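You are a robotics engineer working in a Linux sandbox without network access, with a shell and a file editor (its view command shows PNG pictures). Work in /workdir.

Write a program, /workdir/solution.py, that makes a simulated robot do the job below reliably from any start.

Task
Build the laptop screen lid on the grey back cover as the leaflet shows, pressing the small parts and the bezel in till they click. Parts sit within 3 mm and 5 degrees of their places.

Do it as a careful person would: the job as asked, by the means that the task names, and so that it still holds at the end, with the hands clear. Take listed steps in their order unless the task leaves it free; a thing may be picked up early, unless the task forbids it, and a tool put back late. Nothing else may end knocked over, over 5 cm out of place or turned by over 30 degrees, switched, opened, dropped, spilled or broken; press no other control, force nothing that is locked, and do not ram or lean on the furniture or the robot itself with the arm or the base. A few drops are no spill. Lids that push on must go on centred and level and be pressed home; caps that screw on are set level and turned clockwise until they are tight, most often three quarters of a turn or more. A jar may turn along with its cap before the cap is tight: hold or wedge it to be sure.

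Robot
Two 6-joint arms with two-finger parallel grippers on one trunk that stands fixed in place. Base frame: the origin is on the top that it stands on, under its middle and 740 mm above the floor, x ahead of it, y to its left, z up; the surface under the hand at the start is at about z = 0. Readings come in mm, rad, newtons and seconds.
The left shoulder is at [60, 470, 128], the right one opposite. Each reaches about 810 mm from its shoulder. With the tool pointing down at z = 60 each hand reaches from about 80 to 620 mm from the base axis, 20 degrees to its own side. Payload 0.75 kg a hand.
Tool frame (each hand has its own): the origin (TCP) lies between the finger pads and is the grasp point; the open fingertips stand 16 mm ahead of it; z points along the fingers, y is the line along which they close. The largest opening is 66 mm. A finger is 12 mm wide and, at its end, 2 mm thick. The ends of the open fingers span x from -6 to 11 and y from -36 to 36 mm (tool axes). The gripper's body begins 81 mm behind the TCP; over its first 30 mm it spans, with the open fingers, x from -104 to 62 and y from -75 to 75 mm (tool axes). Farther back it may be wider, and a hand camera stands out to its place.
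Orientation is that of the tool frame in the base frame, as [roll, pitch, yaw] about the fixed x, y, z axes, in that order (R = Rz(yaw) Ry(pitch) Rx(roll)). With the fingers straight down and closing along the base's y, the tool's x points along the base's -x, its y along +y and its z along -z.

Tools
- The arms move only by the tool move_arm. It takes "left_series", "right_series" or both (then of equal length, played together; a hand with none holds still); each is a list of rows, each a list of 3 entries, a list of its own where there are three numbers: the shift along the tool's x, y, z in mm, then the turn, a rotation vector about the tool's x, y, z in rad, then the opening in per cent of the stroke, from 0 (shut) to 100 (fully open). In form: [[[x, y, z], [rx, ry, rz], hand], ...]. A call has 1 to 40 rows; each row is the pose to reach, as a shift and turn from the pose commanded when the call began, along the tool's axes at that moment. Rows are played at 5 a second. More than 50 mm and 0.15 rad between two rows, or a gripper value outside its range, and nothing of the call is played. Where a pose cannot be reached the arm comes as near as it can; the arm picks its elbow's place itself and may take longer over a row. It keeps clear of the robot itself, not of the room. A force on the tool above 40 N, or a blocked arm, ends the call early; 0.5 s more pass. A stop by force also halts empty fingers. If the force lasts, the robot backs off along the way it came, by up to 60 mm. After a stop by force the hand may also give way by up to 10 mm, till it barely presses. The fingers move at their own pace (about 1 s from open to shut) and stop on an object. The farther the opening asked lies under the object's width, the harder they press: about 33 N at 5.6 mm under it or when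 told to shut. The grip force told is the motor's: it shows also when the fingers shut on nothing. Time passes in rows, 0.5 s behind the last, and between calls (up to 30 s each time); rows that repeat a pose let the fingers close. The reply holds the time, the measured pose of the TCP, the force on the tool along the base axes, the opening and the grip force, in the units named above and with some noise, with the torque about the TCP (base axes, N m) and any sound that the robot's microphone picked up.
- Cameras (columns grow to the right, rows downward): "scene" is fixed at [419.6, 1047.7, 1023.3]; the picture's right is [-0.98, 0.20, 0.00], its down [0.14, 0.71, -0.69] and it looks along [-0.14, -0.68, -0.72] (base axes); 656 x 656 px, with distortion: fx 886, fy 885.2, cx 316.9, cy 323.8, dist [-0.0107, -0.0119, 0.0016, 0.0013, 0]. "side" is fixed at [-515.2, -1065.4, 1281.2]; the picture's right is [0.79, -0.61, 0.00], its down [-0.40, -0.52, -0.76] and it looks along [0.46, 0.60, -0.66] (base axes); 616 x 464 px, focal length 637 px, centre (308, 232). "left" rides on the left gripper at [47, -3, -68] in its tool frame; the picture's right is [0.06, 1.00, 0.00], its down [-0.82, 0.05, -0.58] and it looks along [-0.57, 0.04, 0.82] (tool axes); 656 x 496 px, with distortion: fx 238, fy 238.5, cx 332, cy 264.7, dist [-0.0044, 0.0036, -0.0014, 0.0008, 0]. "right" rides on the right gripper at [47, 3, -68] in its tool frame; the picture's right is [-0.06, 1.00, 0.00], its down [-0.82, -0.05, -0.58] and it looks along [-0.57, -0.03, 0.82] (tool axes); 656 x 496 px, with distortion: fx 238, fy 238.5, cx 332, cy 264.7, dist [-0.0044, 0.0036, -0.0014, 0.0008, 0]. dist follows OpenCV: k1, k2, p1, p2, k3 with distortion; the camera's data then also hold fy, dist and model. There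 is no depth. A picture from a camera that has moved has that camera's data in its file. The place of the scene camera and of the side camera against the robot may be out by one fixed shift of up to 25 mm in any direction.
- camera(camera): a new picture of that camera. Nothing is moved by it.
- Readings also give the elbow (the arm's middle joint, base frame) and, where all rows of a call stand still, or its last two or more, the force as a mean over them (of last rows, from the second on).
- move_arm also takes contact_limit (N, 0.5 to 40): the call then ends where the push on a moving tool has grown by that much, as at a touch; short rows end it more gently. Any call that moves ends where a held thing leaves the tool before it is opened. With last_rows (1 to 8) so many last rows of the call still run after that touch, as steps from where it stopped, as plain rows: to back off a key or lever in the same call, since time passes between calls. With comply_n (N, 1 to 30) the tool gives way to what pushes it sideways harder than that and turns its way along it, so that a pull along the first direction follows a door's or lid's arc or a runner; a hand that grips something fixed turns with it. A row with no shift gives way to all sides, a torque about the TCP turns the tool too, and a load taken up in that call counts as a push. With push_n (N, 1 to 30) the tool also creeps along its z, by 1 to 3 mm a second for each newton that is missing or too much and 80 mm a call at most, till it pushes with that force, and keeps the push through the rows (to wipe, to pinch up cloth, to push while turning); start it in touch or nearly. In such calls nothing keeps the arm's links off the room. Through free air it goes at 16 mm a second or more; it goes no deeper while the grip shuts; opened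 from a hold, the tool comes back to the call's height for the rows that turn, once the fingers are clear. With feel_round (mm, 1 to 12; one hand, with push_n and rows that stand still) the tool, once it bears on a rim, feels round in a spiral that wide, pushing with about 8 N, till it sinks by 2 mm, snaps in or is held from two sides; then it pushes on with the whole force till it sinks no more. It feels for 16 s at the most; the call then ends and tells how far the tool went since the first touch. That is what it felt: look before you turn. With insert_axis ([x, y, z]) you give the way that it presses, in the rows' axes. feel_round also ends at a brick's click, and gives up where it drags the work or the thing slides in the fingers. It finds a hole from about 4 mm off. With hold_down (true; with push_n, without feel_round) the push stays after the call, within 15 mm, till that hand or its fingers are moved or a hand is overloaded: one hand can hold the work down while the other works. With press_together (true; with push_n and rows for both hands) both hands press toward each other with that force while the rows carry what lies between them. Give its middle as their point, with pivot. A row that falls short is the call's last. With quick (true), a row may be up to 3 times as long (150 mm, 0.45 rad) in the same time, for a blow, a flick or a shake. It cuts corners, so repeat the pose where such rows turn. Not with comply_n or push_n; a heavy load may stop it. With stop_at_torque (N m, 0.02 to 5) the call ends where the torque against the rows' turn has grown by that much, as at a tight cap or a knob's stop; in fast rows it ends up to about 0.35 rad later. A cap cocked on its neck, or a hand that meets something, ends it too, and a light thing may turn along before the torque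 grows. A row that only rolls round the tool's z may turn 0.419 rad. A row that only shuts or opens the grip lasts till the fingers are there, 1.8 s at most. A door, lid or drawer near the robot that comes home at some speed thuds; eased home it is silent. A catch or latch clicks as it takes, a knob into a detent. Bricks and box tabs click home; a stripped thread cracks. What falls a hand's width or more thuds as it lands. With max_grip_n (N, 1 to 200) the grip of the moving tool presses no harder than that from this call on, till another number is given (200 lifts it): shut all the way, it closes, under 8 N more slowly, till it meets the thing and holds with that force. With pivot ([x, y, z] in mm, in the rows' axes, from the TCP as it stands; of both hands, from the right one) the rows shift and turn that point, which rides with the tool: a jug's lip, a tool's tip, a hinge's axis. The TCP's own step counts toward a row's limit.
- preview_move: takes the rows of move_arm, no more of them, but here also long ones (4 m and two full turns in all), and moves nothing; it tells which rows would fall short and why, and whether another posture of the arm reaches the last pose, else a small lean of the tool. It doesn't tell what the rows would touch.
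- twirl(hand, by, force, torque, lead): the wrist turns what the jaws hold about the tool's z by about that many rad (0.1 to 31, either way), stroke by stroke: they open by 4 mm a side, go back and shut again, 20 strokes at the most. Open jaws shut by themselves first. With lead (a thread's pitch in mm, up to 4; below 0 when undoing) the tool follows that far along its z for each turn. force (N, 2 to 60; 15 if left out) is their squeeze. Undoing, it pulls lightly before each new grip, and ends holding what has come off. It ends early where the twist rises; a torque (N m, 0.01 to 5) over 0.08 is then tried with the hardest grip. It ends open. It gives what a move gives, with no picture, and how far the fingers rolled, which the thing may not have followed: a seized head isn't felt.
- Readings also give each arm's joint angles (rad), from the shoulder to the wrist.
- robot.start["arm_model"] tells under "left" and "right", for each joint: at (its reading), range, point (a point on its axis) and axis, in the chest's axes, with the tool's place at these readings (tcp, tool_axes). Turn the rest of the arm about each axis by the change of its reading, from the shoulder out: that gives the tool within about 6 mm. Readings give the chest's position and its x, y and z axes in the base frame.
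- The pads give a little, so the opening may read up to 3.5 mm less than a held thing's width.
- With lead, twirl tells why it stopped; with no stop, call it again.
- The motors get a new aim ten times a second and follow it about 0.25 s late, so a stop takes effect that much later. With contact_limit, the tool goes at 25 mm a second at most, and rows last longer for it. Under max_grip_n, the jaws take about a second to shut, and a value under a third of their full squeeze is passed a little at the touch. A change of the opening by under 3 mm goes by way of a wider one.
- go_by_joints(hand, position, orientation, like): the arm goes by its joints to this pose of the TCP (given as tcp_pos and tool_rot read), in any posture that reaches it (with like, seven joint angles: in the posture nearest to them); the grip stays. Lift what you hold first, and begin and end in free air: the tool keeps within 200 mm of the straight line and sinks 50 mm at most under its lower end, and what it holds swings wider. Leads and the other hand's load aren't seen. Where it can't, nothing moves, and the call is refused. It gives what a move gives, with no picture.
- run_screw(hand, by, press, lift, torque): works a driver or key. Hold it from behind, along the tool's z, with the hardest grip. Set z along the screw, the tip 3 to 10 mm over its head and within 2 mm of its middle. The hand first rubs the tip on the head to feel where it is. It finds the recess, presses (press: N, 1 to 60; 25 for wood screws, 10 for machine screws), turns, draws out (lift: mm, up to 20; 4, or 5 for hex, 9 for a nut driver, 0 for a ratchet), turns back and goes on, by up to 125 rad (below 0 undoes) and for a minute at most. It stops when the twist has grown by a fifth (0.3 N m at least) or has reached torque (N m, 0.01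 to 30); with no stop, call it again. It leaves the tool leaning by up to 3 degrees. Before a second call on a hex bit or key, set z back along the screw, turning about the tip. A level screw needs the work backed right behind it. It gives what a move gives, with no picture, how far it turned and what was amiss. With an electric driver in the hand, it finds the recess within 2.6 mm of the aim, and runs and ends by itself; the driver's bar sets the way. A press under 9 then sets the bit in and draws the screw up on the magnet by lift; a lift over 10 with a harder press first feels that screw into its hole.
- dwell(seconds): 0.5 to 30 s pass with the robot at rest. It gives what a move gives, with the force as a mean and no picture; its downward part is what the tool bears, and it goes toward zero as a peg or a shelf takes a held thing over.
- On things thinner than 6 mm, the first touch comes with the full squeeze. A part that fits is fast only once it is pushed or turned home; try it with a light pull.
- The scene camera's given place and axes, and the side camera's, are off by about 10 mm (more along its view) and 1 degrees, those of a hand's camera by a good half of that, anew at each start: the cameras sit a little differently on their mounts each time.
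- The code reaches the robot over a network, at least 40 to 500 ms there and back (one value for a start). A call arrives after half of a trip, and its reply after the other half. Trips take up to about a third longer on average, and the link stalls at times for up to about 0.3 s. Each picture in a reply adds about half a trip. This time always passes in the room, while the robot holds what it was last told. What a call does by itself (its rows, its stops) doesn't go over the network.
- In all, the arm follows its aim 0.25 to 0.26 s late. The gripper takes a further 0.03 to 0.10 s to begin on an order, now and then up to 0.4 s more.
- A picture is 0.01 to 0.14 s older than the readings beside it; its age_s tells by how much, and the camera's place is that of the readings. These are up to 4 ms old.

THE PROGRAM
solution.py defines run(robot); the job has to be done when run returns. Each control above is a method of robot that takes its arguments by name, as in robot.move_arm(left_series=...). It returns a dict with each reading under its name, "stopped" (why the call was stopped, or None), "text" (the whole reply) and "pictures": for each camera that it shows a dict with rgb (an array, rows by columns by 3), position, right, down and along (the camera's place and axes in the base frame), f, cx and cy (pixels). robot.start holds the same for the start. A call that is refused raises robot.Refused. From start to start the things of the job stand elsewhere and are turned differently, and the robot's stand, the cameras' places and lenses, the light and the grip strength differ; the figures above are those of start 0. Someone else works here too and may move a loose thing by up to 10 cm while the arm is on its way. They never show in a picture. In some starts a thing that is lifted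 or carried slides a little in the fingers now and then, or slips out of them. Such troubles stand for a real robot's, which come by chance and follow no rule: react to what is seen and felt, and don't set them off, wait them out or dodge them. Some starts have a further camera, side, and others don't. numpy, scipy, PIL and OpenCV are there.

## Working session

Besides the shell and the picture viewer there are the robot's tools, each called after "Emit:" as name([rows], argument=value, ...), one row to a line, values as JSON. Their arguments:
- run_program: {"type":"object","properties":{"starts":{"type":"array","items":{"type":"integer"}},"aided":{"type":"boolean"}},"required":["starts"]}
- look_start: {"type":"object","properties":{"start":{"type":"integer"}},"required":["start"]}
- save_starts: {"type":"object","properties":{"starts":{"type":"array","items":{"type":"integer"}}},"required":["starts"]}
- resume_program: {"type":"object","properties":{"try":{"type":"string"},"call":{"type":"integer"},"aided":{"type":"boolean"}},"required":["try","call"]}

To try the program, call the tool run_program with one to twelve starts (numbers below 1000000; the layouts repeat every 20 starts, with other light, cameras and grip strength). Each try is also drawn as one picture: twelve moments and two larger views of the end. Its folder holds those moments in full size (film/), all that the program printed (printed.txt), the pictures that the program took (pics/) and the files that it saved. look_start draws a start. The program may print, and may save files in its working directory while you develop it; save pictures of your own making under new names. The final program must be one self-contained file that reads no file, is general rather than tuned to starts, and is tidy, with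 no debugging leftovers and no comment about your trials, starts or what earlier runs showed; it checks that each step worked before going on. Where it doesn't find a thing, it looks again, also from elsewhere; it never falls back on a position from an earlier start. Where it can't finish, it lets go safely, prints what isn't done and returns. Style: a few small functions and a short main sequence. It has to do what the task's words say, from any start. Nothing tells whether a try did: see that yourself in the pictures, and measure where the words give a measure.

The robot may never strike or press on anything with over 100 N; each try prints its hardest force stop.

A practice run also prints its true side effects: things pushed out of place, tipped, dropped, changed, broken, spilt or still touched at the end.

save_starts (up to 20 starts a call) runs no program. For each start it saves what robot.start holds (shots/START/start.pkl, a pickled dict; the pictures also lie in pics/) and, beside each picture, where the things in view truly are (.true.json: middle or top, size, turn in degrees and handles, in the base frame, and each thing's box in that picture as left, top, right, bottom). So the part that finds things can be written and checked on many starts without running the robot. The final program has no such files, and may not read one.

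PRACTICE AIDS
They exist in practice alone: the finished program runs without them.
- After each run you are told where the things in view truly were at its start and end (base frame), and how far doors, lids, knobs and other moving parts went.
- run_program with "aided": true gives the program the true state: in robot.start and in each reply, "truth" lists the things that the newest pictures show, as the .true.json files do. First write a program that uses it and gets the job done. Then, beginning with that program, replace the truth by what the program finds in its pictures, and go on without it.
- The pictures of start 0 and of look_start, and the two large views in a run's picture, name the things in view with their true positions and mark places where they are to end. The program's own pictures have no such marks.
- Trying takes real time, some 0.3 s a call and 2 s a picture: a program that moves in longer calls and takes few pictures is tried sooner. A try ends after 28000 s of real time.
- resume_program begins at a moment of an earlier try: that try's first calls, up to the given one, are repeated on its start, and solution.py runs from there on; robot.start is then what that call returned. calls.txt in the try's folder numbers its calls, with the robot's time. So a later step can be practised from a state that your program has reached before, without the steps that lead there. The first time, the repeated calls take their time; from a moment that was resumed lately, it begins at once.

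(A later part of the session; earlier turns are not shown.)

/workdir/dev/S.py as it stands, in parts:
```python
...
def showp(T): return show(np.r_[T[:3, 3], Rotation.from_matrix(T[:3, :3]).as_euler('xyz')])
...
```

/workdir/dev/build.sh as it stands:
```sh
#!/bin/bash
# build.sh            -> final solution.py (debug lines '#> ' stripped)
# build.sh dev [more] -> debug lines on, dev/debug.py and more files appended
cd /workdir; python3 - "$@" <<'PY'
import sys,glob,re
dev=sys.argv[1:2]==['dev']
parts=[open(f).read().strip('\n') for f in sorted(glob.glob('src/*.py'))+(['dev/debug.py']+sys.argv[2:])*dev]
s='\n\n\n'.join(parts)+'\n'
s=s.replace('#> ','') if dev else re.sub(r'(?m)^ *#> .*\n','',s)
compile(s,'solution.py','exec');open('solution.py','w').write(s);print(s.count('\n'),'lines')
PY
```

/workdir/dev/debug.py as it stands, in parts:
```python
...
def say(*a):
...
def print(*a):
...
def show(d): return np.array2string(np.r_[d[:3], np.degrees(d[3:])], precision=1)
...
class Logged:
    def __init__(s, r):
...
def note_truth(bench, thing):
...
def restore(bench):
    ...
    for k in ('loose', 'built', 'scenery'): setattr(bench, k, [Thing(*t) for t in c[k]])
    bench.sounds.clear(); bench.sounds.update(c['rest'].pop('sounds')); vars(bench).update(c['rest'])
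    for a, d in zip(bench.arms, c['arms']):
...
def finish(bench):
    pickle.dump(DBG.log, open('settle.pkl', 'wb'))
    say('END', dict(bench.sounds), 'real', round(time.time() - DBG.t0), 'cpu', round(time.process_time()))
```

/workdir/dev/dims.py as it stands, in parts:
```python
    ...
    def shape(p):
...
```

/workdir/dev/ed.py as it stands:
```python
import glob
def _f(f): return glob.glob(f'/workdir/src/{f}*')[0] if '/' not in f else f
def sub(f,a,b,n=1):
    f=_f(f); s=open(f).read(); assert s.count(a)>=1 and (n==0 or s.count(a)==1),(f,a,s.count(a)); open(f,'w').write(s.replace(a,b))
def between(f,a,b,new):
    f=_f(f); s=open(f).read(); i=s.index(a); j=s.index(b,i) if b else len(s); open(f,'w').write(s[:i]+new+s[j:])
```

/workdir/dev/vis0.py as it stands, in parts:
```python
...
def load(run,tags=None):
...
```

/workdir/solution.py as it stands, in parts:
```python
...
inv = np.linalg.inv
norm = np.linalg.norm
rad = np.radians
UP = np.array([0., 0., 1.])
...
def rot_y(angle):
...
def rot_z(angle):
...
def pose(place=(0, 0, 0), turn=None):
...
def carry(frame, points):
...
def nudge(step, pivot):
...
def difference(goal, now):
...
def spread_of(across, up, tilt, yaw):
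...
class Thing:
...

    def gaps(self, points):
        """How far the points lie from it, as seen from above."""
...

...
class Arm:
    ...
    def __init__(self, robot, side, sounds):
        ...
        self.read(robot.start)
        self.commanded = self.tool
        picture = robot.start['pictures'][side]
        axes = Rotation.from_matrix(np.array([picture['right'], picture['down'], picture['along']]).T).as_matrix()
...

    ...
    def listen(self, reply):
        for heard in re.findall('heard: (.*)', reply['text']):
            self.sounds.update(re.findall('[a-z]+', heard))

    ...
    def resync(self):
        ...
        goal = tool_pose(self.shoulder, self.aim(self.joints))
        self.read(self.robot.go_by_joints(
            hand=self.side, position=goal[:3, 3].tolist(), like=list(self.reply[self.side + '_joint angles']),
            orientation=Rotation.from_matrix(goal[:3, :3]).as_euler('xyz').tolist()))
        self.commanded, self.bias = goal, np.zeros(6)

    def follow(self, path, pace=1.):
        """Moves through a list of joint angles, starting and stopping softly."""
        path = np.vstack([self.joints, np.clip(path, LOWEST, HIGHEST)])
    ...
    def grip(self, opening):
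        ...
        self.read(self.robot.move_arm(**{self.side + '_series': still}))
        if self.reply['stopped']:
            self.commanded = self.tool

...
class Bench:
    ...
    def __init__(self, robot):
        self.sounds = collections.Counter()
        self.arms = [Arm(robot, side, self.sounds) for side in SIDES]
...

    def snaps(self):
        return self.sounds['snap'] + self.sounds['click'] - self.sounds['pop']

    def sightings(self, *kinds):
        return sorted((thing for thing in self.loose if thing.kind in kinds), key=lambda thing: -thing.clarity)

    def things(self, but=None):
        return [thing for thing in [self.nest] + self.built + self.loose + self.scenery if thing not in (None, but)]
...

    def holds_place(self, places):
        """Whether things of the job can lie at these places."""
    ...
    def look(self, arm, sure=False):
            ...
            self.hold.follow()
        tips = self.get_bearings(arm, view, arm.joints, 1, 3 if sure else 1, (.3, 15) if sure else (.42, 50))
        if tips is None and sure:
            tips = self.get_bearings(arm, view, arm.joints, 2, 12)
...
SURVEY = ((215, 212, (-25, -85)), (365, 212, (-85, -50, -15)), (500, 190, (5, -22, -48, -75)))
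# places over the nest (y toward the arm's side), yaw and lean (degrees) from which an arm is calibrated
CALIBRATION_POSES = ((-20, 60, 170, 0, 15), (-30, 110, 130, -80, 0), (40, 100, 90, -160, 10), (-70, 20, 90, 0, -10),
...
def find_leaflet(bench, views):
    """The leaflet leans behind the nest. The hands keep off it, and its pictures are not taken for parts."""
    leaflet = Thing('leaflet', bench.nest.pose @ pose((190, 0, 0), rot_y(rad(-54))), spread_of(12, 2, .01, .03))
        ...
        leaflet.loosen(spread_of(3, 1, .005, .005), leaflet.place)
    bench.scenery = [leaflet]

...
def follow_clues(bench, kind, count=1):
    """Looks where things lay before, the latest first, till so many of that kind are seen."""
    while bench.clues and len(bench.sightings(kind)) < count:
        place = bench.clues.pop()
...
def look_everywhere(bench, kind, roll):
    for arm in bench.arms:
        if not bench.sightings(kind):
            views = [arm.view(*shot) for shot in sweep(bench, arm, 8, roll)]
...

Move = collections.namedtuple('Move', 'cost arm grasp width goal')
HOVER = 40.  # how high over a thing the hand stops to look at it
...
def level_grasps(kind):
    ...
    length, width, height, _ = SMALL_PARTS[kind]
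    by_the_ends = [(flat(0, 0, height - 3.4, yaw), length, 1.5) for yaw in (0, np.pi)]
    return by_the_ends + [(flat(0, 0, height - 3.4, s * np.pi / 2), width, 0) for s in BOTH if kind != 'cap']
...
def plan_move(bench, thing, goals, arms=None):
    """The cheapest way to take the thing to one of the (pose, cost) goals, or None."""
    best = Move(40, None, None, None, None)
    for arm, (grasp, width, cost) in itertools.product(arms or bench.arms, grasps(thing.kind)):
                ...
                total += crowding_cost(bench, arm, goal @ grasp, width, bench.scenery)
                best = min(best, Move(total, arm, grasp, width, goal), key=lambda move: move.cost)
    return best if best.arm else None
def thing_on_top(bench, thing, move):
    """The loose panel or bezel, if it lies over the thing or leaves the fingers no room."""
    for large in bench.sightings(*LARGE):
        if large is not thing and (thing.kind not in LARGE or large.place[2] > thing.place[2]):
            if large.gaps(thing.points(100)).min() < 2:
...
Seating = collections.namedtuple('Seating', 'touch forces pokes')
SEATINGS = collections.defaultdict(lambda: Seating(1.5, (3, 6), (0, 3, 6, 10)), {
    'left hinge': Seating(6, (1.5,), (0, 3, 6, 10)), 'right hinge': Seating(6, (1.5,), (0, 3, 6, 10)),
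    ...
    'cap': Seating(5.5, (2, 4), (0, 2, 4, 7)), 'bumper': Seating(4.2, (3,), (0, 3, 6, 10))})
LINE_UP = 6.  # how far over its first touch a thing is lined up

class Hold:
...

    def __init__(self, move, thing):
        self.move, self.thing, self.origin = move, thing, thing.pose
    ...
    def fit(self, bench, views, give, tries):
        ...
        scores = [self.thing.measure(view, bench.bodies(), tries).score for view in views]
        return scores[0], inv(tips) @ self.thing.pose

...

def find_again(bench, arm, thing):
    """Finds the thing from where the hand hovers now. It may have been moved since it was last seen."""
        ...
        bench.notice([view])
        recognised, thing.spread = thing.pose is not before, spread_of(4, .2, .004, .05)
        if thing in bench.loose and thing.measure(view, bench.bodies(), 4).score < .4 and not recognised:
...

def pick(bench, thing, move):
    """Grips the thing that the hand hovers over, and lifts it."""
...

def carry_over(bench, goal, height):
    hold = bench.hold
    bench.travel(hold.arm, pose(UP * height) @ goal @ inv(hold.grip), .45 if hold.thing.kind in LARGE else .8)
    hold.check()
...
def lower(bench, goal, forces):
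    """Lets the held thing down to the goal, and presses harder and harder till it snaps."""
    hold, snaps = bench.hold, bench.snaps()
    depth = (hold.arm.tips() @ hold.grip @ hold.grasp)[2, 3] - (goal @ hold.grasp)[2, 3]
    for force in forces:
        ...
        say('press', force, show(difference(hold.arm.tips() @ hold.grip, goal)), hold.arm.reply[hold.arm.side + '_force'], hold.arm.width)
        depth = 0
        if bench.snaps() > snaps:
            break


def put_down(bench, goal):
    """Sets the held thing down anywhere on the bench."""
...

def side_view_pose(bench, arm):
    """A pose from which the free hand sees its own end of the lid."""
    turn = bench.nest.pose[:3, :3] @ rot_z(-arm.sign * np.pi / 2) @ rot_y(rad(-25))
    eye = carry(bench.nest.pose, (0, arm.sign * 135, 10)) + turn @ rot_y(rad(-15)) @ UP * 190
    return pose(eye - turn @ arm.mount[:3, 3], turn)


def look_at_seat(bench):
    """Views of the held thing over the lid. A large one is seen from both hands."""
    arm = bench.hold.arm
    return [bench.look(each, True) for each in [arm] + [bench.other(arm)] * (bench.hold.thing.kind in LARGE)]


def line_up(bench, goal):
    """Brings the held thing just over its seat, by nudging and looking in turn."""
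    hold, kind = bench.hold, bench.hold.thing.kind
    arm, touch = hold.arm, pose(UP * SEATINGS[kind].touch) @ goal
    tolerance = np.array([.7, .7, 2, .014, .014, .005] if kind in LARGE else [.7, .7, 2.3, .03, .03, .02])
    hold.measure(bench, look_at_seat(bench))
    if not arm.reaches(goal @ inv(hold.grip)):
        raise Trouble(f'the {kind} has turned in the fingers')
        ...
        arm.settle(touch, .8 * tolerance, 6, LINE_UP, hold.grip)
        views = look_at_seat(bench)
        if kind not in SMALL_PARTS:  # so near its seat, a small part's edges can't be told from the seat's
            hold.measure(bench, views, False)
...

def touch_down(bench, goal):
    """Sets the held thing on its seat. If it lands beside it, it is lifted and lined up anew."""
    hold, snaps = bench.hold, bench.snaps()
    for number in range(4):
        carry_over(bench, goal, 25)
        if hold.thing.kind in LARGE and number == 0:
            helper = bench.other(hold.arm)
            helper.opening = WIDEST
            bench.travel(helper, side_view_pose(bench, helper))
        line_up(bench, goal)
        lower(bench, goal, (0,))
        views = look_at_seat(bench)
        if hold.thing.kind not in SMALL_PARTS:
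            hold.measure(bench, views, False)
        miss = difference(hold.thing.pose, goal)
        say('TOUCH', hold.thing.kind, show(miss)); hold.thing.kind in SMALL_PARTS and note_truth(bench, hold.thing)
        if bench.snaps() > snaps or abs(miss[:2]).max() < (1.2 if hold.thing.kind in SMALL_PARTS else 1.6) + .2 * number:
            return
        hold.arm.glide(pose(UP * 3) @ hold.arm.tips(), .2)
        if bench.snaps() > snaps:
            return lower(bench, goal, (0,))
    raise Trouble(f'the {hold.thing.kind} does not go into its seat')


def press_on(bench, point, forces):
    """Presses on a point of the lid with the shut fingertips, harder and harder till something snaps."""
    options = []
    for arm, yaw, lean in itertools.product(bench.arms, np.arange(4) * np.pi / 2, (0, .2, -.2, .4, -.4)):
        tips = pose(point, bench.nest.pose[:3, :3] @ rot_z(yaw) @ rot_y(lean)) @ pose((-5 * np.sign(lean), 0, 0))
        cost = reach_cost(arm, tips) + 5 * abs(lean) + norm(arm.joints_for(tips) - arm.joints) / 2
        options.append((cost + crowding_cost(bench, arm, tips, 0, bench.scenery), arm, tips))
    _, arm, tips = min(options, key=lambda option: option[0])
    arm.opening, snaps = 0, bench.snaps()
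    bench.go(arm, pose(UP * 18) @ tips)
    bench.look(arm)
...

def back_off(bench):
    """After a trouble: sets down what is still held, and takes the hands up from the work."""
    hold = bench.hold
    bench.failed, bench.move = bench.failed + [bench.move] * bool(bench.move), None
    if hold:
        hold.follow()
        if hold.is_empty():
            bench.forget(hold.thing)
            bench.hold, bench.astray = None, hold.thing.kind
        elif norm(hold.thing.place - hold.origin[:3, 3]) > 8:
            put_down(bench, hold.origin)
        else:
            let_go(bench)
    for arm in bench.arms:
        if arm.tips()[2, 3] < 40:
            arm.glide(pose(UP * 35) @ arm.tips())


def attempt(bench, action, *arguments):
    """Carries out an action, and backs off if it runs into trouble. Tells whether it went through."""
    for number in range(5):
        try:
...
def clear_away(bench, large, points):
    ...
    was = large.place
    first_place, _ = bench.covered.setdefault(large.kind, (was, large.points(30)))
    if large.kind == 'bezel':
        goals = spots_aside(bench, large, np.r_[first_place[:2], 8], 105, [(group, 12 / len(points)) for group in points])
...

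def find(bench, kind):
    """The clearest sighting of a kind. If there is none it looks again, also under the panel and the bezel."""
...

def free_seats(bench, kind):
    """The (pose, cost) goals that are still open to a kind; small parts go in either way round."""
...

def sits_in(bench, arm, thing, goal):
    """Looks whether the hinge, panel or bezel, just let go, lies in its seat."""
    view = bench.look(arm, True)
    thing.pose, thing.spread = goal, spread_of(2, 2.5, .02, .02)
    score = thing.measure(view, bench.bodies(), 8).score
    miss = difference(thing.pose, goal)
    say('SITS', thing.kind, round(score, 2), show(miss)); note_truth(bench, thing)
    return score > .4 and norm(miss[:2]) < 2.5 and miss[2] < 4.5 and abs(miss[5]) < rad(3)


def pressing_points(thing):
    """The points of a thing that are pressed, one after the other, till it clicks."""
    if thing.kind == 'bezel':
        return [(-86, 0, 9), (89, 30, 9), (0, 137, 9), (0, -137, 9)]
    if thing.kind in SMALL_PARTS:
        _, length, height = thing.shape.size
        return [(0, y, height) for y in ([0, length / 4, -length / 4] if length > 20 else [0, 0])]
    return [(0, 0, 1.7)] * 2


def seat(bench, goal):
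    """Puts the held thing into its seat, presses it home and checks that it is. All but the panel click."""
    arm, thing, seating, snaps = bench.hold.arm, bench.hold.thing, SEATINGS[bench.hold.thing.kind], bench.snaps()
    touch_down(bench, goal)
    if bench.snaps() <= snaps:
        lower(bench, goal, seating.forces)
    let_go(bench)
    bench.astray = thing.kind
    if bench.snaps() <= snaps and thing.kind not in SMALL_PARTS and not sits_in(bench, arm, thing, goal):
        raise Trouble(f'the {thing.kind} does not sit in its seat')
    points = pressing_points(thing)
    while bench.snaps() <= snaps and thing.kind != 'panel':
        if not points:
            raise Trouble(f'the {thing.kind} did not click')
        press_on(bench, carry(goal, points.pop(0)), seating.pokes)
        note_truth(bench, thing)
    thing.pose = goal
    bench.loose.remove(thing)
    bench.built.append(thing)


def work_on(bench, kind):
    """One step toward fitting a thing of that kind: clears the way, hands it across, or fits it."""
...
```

```bash
cd /workdir && cp -r src /tmp/src_017 && python3 - <<'E'
import sys; sys.path.insert(0,'dev')
from ed import *
# --- arm
sub('45',"""            self.sounds.update(re.findall('[a-z]+', heard))""","""            self.sounds += re.findall('snap|pop', heard)""")
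sub('45',"""        self.commanded = self.tool
        picture =""","""        self.commanded, self.in_step = self.tool, False
        picture =""")
sub('45',"""                self.commanded = self.tool
                raise""","""                self.commanded, self.in_step = self.tool, False
                raise""")
sub('45',"""        if self.reply['stopped']:
            self.commanded = self.tool""","""        if self.reply['stopped']:
            self.commanded, self.in_step = self.tool, False""")
sub('45',"self.commanded, self.bias = goal, np.zeros(6)","self.commanded, self.bias, self.in_step = goal, np.zeros(6), True")
# --- bench
sub('60',"self.sounds = collections.Counter()","self.sounds = []  # the snaps and pops heard with the present part")
between('60','    def snaps(self):','    def sightings','''    def clicked(self):
        return self.sounds[-1:] == ['snap']

''')
sub('60','''    def things(self, but=None):''','''    def credible(self, kind):
        """The sightings that are clear enough to be tried again, after the moves that failed on them."""
        return [thing for thing in self.sightings(kind) if kind in LARGE or
                thing.clarity * .75 ** sum(norm(move.origin[:3, 3] - thing.place) < 15 for move in self.failed) >= 1]

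    def things(self, but=None):''')
sub('60',"""        tips = self.get_bearings(arm, view, arm.joints, 1, 3 if sure else 1, (.3, 15) if sure else (.42, 50))
""","""        least = (.3, 15) if sure else (.42, 50) if self.nest.spans(arm.tips()[None, :3, 3], 20) else (.6, 100)
        tips = self.get_bearings(arm, view, arm.joints, 1, 3 if sure else 1, least)
""")
# --- survey
sub('65','''    """The leaflet leans behind the nest. The hands keep off it, and its pictures are not taken for parts."""''',
'''    """A leaflet leans behind each work place. The hands keep off them, and their pictures are not taken for parts."""''')
sub('65',"    bench.scenery = [leaflet]","    bench.scenery = [Thing('leaflet', leaflet.pose @ pose((0, y, 0))) for y in (0, PLACE_WIDTH, -PLACE_WIDTH)]")
sub('65',"# places over the nest","PLACE_WIDTH = 800.  # from one work place on the bench to the next\n# places over the nest")
sub('65',"len(bench.sightings(kind)) < count","len(bench.credible(kind)) < count",0)
sub('65',"        if not bench.sightings(kind):","        if not bench.credible(kind):")
# --- plan
sub('70',"'cost arm grasp width goal'","'cost arm thing grasp width origin goal'")
sub('70',"Move(40, None, None, None, None)","Move(40, *[None] * 6)")
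sub('70',"Move(total, arm, grasp, width, goal)","Move(total, arm, thing, grasp, width, thing.pose, goal)")
sub('70',"yaw), length, 1.5)","yaw), length, 1.5 if kind == 'cap' else 3)")
# --- handling
sub('80',"Seating(1.5, (3, 6), (0, 3, 6, 10))","Seating(1.5, (2,), (0, 3, 6, 10))")
between('80','    def __init__(self, move, thing):','    def follow','''    def __init__(self, move):
        self.arm, self.thing, self.grasp, self.width, self.origin = move.arm, move.thing, move.grasp, move.width, move.thing.pose
        grip = inv(self.arm.tips()) @ self.origin
        # the closing fingers centre the thing and square it up
        held = grip @ move.grasp
        squaring = np.cross(held[:3, 1], [0, 1, 0]) * (self.thing.kind not in LARGE)
        self.grip = nudge(np.r_[0, -held[1, 3], 0, squaring], held[:3, 3]) @ grip

''')
between('80','        return scores[0], inv','def find_again','''        return np.mean(scores), inv(tips) @ self.thing.pose

    def measure(self, bench, views, may_have_slid=True):
        """Sees in the views how the thing sits in the fingers now."""
        self.check()
        if self.thing.kind in SMALL_PARTS:  # too small to tell its tilt
            give, slide = [.8, .3, .15, .003, .003, .012], [4, .3, .15, .003, .003, .012]
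        elif self.thing.kind in LARGE:
            give, slide = [1.5, .5, .5, .03, .03, .012], [6, 1, 2, .08, .1, .025]
        else:
            give, slide = [1, .3, .3, .012, .03, .015], [3, .5, 1, .03, .1, .03]
        score, grip = self.fit(bench, views, give, 3)
        if self.thing.kind in SMALL_PARTS and bench.is_over_lid(self.thing.place):
            score, grip = score + .1, self.grip  # the lid's edges behind it would draw it aside
        if may_have_slid and score < .6:
            slid_score, slid_grip = self.fit(bench, views, slide, 12)
            grip = slid_grip if slid_score > max(score + .17, .5) else grip
            #> grip is slid_grip and say('SLID', round(score, 2), round(slid_score, 2), show(difference(grip, self.grip)))
        self.grip = grip
        self.follow()
        #> note_truth(bench, self.thing)


def leeway(bench, thing, across):
    """How far off a thing at rest may be from where it was seen."""
    if thing.kind in LARGE:
        return spread_of(across, .5, .006, .02)
    return spread_of(1.5, 1, .02, .05) if bench.is_over_lid(thing.place) else spread_of(across, .2, .004, .05)


''')
sub('60',"self.nest.spans(arm.tips()[None, :3, 3], 20)","self.is_over_lid(arm.tips()[:3, 3])")
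sub('60','''    def holds_place(self''','''    def is_over_lid(self, place):
        return self.nest.spans(place[None], 10)[0]

    def holds_place(self''')
sub('80',"thing.pose is not before, spread_of(4, .2, .004, .05)","thing.pose is not before, leeway(bench, thing, 4)")
between('80','def pick(','def carry_over','''def close_on(bench, move):
    """Brings the open fingers exactly beside the thing and shuts them."""
    arm, tips = move.arm, move.thing.pose @ move.grasp
    arm.settle(tips, GRASP_TOLERANCE, 6)
    #> say('at grasp', show(difference(tips, arm.tips())), 'bias', arm.bias * 1e3)
    if not arm.settle(tips, 2.3 * GRASP_TOLERANCE, 3):
        raise Trouble(f'the fingers did not get down beside the {move.thing.kind}')
    bench.hold = Hold(move)
    arm.grip(0)
    #> say('width', arm.width)
    bench.hold.check()


def pick(bench, move):
    """Grips the thing that the hand hovers over, and lifts it."""
    arm, thing, snaps = move.arm, move.thing, bench.sounds.count('snap')
    bench.move, arm.opening = move, min(move.width + 2 * ROOM, WIDEST)
    arm.glide(pose(UP * 3) @ thing.pose @ move.grasp, .3)
    arm.settle(thing.pose @ move.grasp, 2 * GRASP_TOLERANCE, 3)
    thing.spread = leeway(bench, thing, 2)
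    thing.measure(bench.look(arm), bench.bodies())
    close_on(bench, move)
    if bench.sounds.count('snap') > snaps:
        raise Trouble(f'the {thing.kind} clicked in as it was gripped')
    arm.glide(pose(UP * 28) @ arm.tips(), .2)
    bench.hold.measure(bench, [bench.look(arm)])


''')
sub('80',"LINE_UP = 6.","GRASP_TOLERANCE = np.array([1, 1, .7, .02, .02, .02])\nLINE_UP = 6.")
sub('80',"""    hold, snaps = bench.hold, bench.snaps()
    depth =""","""    hold = bench.hold
    depth =""")
sub('80',"""        depth = 0
        if bench.snaps() > snaps:
            break


def put_down""","""        depth = 0
        if bench.clicked():
            break


def put_down""")
between('80','def side_view_pose','def line_up','''def side_view_pose(bench, arm):
    """A pose from which the free hand sees its own end of the lid: from straight above, if the other leaves it room."""
    for yaw, lean, eye in ((90, 15, (0, 145, 165)), (90, 25, (0, 205, 155)), (-90, -25, (0, 265, 155))):
        turn = rot_z(arm.sign * rad(yaw)) @ rot_y(rad(lean))
        tips = bench.nest.pose @ pose(np.multiply(eye, (1, arm.sign, 1)) - turn @ arm.mount[:3, 3], turn)
        if arm.reaches(tips) and bench.clearance(arm, [arm.joints_for(tips)]) > 20:
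            break
    #> say('side view', yaw, lean, arm.reaches(tips), round(bench.clearance(arm, [arm.joints_for(tips)])))
    return tips


def look_at_seat(bench, arm, kind):
    """Views of a thing at its seat. A large one is seen from both hands."""
    return [bench.look(each, True) for each in [arm] + [bench.other(arm)] * (kind in LARGE)]


''')
sub('80',"    hold.measure(bench, look_at_seat(bench))\n","    hold.measure(bench, look_at_seat(bench, arm, kind), kind != 'cap')  # a black cap does not show against the bezel\n")
sub('80',"        views = look_at_seat(bench)\n        if kind not in","        views = look_at_seat(bench, arm, kind)\n        if kind not in")
between('80','def touch_down','def press_on','''def touch_down(bench, goal):
    """Sets the held thing on its seat. If it lands beside it, it is lifted and lined up anew."""
    hold = bench.hold
    for number in range(4):
        carry_over(bench, goal, 25)
        if hold.thing.kind in LARGE and number == 0:
            helper = bench.other(hold.arm)
            helper.opening = WIDEST
            bench.travel(helper, side_view_pose(bench, helper))
        line_up(bench, goal)
        lower(bench, goal, (0,))
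        hold.follow()
        miss = difference(hold.thing.pose, goal)
        #> say('TOUCH', hold.thing.kind, show(miss))
        if bench.clicked() or abs(miss[:2]).max() < (1.2 if hold.thing.kind in SMALL_PARTS else 1.6) + .2 * number:
            return
        hold.arm.glide(pose(UP * 3) @ hold.arm.tips(), .2)
        if bench.clicked():
            return lower(bench, goal, (0,))
    raise Trouble(f'the {hold.thing.kind} does not go into its seat')


def square_up(bench, thing, goal):
    """Turns a part that has clicked in askew straight, by shutting the fingers on it."""
    thing.pose = goal
    move = plan_move(bench, thing, [(goal, 0)])
    move.arm.opening = min(move.width + 3 * ROOM, WIDEST)
    bench.go(move.arm, pose(UP * 15) @ goal @ move.grasp)
    bench.look(move.arm)
    close_on(bench, move)
    let_go(bench)


''')
sub('80',"arm.opening, snaps = 0, bench.snaps()","arm.opening, snaps = 0, bench.sounds.count('snap')")
sub('80',"        if bench.snaps() > snaps:\n            break\n    arm.relax()","        if bench.sounds.count('snap') > snaps:\n            break\n    arm.relax()")
between('80','def back_off','def attempt','''def back_off(bench):
    """After a trouble: takes the hands up from the work, and puts back what they still hold."""
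    hold = bench.hold
    bench.failed, bench.move = bench.failed + [bench.move] * bool(bench.move), None
    if hold:
        hold.follow()
        if hold.is_empty():
            bench.forget(hold.thing)
            bench.hold, bench.astray = None, hold.thing.kind
        elif bench.clicked() or norm(hold.thing.place - hold.origin[:3, 3]) < 8:
            let_go(bench)
    for arm in bench.arms:
        if arm.tips()[2, 3] < 40:
            arm.glide(pose(UP * 35) @ arm.tips(), .3)
        if not arm.in_step:
            arm.resync()
    if bench.hold:
        put_down(bench, hold.origin)


''')
sub('45','''        self.read(self.robot.go_by_joints(
            hand=self.side, position=goal[:3, 3].tolist(), like=list(self.reply[self.side + '_joint angles']),
            orientation=Rotation.from_matrix(goal[:3, :3]).as_euler('xyz').tolist()))
        self.commanded, self.bias, self.in_step = goal, np.zeros(6), True''','''        try:
            self.read(self.robot.go_by_joints(
                hand=self.side, position=goal[:3, 3].tolist(), like=list(self.reply[self.side + '_joint angles']),
                orientation=Rotation.from_matrix(goal[:3, :3]).as_euler('xyz').tolist()))
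            self.commanded, self.bias, self.in_step = goal, np.zeros(6), not self.reply['stopped']
        except self.robot.Refused as refusal:
            print(refusal)''')
# --- job
sub('90',"pick(bench, thing, move)","pick(bench, move)",0)
sub('90',"    first_place, _ = bench.covered.setdefault(large.kind, (was, large.points(30)))\n","    first_place, _ = bench.covered.setdefault(large.kind, (was, large.footprint()))\n")
sub('30','''    def gaps(self, points):''','''    def footprint(self):
        """Points all over the ground that it covers."""
        grid = np.mgrid[-160:160:8, -160:160:8, 0:1].reshape(3, -1).T
        return carry(self.pose, grid[self.shape.distances(grid, 2) < 4])

    def gaps(self, points):''')
between('90','def find(bench','def free_seats','''def look_under(bench, large, kind):
    """Moves the panel or the bezel off the ground that it has covered all along, and looks there for that kind."""
    first_place, points = bench.covered.get(large.kind, (large.place, large.footprint()))
    points = points[large.gaps(points) < 8]
    bench.covered[large.kind] = first_place, points
    if len(points) and not bench.credible(kind):
        clear_away(bench, large, points[::len(points) // 40 + 1, None])
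        follow_clues(bench, kind)


def find(bench, kind):
    """The clearest sighting of a kind. If there is none it looks again, also under the panel and the bezel."""
    follow_clues(bench, kind, ORDER[len(bench.built):].count(kind))
    look_everywhere(bench, kind, .9)
    for cover_up in ('panel', 'bezel', 'bezel'):
        for large in bench.sightings(cover_up):
            look_under(bench, large, kind)
    look_everywhere(bench, kind, -.9)
    if not bench.sightings(kind):
        raise Trouble(f'no {kind} was found')
    return (bench.credible(kind) or bench.sightings(kind))[0]


''')
between('90','def sits_in','def work_on','''def sits_in(bench, arm, thing, goal):
    """Looks whether the thing, just let go, lies in its seat."""
    arm.grip(WIDEST)
    views = look_at_seat(bench, arm, thing.kind)
    thing.pose = pose(UP * .7) @ goal
    if thing.kind in SMALL_PARTS:  # its seat's edges are so like its own that only a much better fit elsewhere counts
        others = [body for body in bench.bodies() if body is not thing]
        scores = [Thing(thing.kind, thing.pose, spread_of(.8, .7, .01, .025)).measure(views[0], others, 3, (6, 3), 0).score]
        thing.spread, shows = spread_of(3, 1, .04, .25), True
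        thing.measure(views[0], others, 16, least=max(scores[0] + .2, .5))
    else:
        thing.spread = spread_of(2, 2.5, .02, .02)
        scores = [thing.measure(view, bench.bodies(), 8).score for view in views]
        shows = max(scores) > .4
    miss = difference(thing.pose, goal)
    #> say('SITS', thing.kind, np.round(scores, 2).tolist(), show(miss)); note_truth(bench, thing)
    return shows and norm(miss[:2]) < 2.5 and miss[2] < 4.5 and abs(miss[5]) < rad(4)


def pressing_points(kind):
    """The points of a thing that are pressed, one after the other, till it clicks. The panel only lies in its place."""
    if kind in SMALL_PARTS:
        length, _, height, _ = SMALL_PARTS[kind]
        return [(0, y, height) for y in ([0, length / 4, -length / 4] if length > 20 else [0, 0])]
    return {'panel': [], 'bezel': [(-86, 0, 9), (89, 30, 9), (0, 137, 9), (0, -137, 9)]}.get(kind, [(0, 0, 1.7)] * 2)


def press_home(bench, move):
    """Checks that the thing lies in its seat, and presses on it till it has clicked."""
    thing, goal, points = move.thing, move.goal, pressing_points(move.thing.kind)
    bench.astray = thing.kind
    if not sits_in(bench, move.arm, thing, goal):
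        if not bench.clicked():
            raise Trouble(f'the {thing.kind} does not sit in its seat')
        if thing.kind in SMALL_PARTS:
            square_up(bench, thing, goal)
    for point in points:
        if not bench.clicked() or thing.kind == 'bezel':
            press_on(bench, carry(goal, point), SEATINGS[thing.kind].pokes[:2 if bench.clicked() else None])
            #> note_truth(bench, thing)
    if points and not bench.clicked():
        raise Trouble(f'the {thing.kind} did not click')
    thing.pose = goal
    bench.loose = [other for other in bench.loose if other is not thing]
    bench.built.append(thing)


def put_in(bench, move):
    pick(bench, move)
    touch_down(bench, move.goal)
    if not bench.clicked():
        lower(bench, move.goal, SEATINGS[move.thing.kind].forces)
    let_go(bench)
    press_home(bench, move)


''')
sub('90',"""        pick(bench, move)
        seat(bench, move.goal)
""","""        put_in(bench, move)
""")
sub('90',"""    for large in bench.sightings(*LARGE):
        if large.kind != kind and""","""    for move in bench.failed[-1:]:
        if bench.clicked() and move.thing.kind == kind and norm(move.thing.place - move.goal[:3, 3]) < 12:
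            return press_home(bench, move)
    bench.sounds.clear()
    for large in bench.sightings(*LARGE):
        if large.kind != kind and""")
sub('dev/debug.py',"dict(bench.sounds)","bench.sounds")
sub('dev/debug.py',"bench.sounds.update(c['rest'].pop('sounds'))","c['rest'].pop('sounds')")
E
grep -n "snaps()" src/*.py; ./dev/build.sh dev; python3 -m pyflakes solution.py 2>/dev/null | head; cat dev/ck.py; cat src/40_kinematics.py | head -40
```

```text
1889 lines
"ck.py RUN n_built [RUN n_built ...] -> dev/ck_out.py (append with build.sh dev dev/ck_out.py); prints call numbers for resume_program"
import sys,pickle,base64,zlib
out=[]
for run,n in zip(sys.argv[1::2],sys.argv[2::2]):
    f=open(f'/workdir/runs/{run}/check.pkl','rb');L=[]
    while True:
        try: L.append(pickle.load(f))
        except EOFError: break
    c=[c for c in L if len(c['built'])==int(n)][0];out.append(c);print(run,n,'call',c['call'],'t',c['t'])
open('/workdir/dev/ck_out.py','w').write('CHECK = %r\n'%base64.b64encode(zlib.compress(pickle.dumps(out))))
# ---------------------------------------------------------------- the arm's build and its calibration

SIDES = {'left': 1, 'right': -1}
UPPER_ARM, ELBOW_OFFSET, FOREARM, HAND = np.hypot(59.55, 300), np.arctan2(59.55, 300), 300., 199.75
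REACH = 600.6  # of the wrist, from the shoulder
LOWEST = np.array([-2.9, -1.7, .47, -1.5, .25, -2.97])
HIGHEST = np.array([2.9, 1.17, 2.95, 1.5, 2.14, 2.97])
# The tips' frame in the tool's: between the fingertips, z up the fingers, the camera on the side of -x.
TIPS = pose((2, 0, 16), np.diag([-1., 1., -1.]))
WRIST = carry(inv(TIPS), (0, 0, -HAND))
# Straight edges in a finger's outline, and convex pieces that cover it (tool frame, y from its pad).
FINGER_EDGES = np.array([[(15.9, 21.5, -29.4), (7.1, .9, 16.5)], [(7.1, -.2, 16.5), (-3.05, -.2, 16.4)],
                         [(-3.05, -.2, 16.4), (-27.4, 6.5, -49.8)], [(6.75, 4.95, -33.5), (8.7, 5.9, -43.5)],
                         [(11.2, 6.1, -45.5), (16.8, 6.7, -51.4)], [(9.9, 7.15, -54.85), (16.5, 7.15, -54.8)]])
FINGER_PIECES = [
    [(7.6, -.4, 16.7), (7.6, 1.4, 16.7), (-3.6, -.4, 16.7), (19.5, 28, -44), (19, 5, -44), (-30, 6, -56), (-30, 28, -56)],
    [(x, y, z) for y in (6, 22.5) for x, z in ((18, -39), (25, -48), (27.5, -53), (26, -59), (20, -62), (-25, -62))],
    [(x, y, z) for y in (5, 22.5) for x in (21, -25) for z in (-58, -72)]]


def joint_frames(shoulder, joints):
    """The axes of the six joints, a point on each, and the pose of the tool."""
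    waist = rot_z(joints[0])
    forearm = waist @ rot_y(joints[1] + joints[2])
    wrist = forearm @ rot_z(joints[3])
    hand = wrist @ rot_y(joints[4]) @ rot_z(joints[5])
    elbow_at = shoulder + UPPER_ARM * (waist @ rot_y(joints[1] + ELBOW_OFFSET))[:, 2]
    wrist_at = elbow_at + FOREARM * forearm[:, 2]
    axes = np.array([UP, waist[:, 1], waist[:, 1], forearm[:, 2], wrist[:, 1], hand[:, 2]])
    return axes, np.array([shoulder, shoulder, elbow_at] + [wrist_at] * 3), pose(wrist_at + HAND * hand[:, 2], hand)


def tool_pose(shoulder, joints):
    return joint_frames(shoulder, joints)[2]


def joint_angles(shoulder, tool):
    """The joint angles for a pose of the tool; beyond its reach the arm is stretched toward it, at its height."""
    wrist = tool[:3, 3] - HAND * tool[:3, 2] - shoulder
    height = np.clip(wrist[2], -REACH, REACH)
```

```bash
cd /workdir && cat > /tmp/t2.py <<'E'
import sys; sys.path.insert(0,'/workdir/dev')
from S import *
def load_bench(run,n):
    f=open(f'/workdir/runs/{run}/check.pkl','rb');L=[]
    while True:
        try: L.append(pickle.load(f))
        except EOFError: break
    c=[c for c in L if len(c['built'])==n][0]
    st=pickle.load(open(glob.glob('/workdir/shots/*/start.pkl')[0],'rb'))
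    b=Bench(type('R',(),dict(start=st)));b.nest=Thing('nest',c['nest'])
    for k in ('loose','built','scenery'): setattr(b,k,[Thing(*t) for t in c[k]])
    for a,d in zip(b.arms,c['arms']):
        a.calibration.errors,a.calibration.samples=d.pop('errors'),d.pop('samples');vars(a).update(d)
    return b
if __name__=='__main__':
  for run in ('017_start0','017_start7','017_start9','017_start10','017_start12','017_start13'):
    for n,kind in ((9,'panel'),(10,'bezel')):
        b=load_bench(run,n);t=b.sightings(kind)[0];m=plan_move(b,t,free_seats(b,kind))
        m.arm.joints=m.arm.joints_for(pose(UP*25)@m.goal@m.grasp);h=b.other(m.arm);h.opening=WIDEST
        p=side_view_pose(b,h);print(run,kind,m.arm.side,showp(m.grasp),showp(inv(b.nest.pose)@p),h.reaches(p),round(b.clearance(h,[h.joints_for(p)])),len(t.footprint()))
E
cp /tmp/t2.py dev/B.py; OMP_NUM_THREADS=1 python3 /tmp/t2.py
```

```text
017_start0 panel left [ 3.  85.3  7.   0.   0.   0. ] [  -0.2 -167.5   70.3    0.    15.   -90. ] True 62 735
017_start0 bezel right [-86.    0.5   6.7   0.   10.  -90. ] [ -1.8 163.8  68.3   0.   15.   90. ] True 59 472Traceback (most recent call last):
  File "/tmp/t2.py", line 18, in <module>
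    b=load_bench(run,n);t=b.sightings(kind)[0];m=plan_move(b,t,free_seats(b,kind))
                          ~~~~~~~~~~~~~~~~~^^^
IndexError: list index out of range
```

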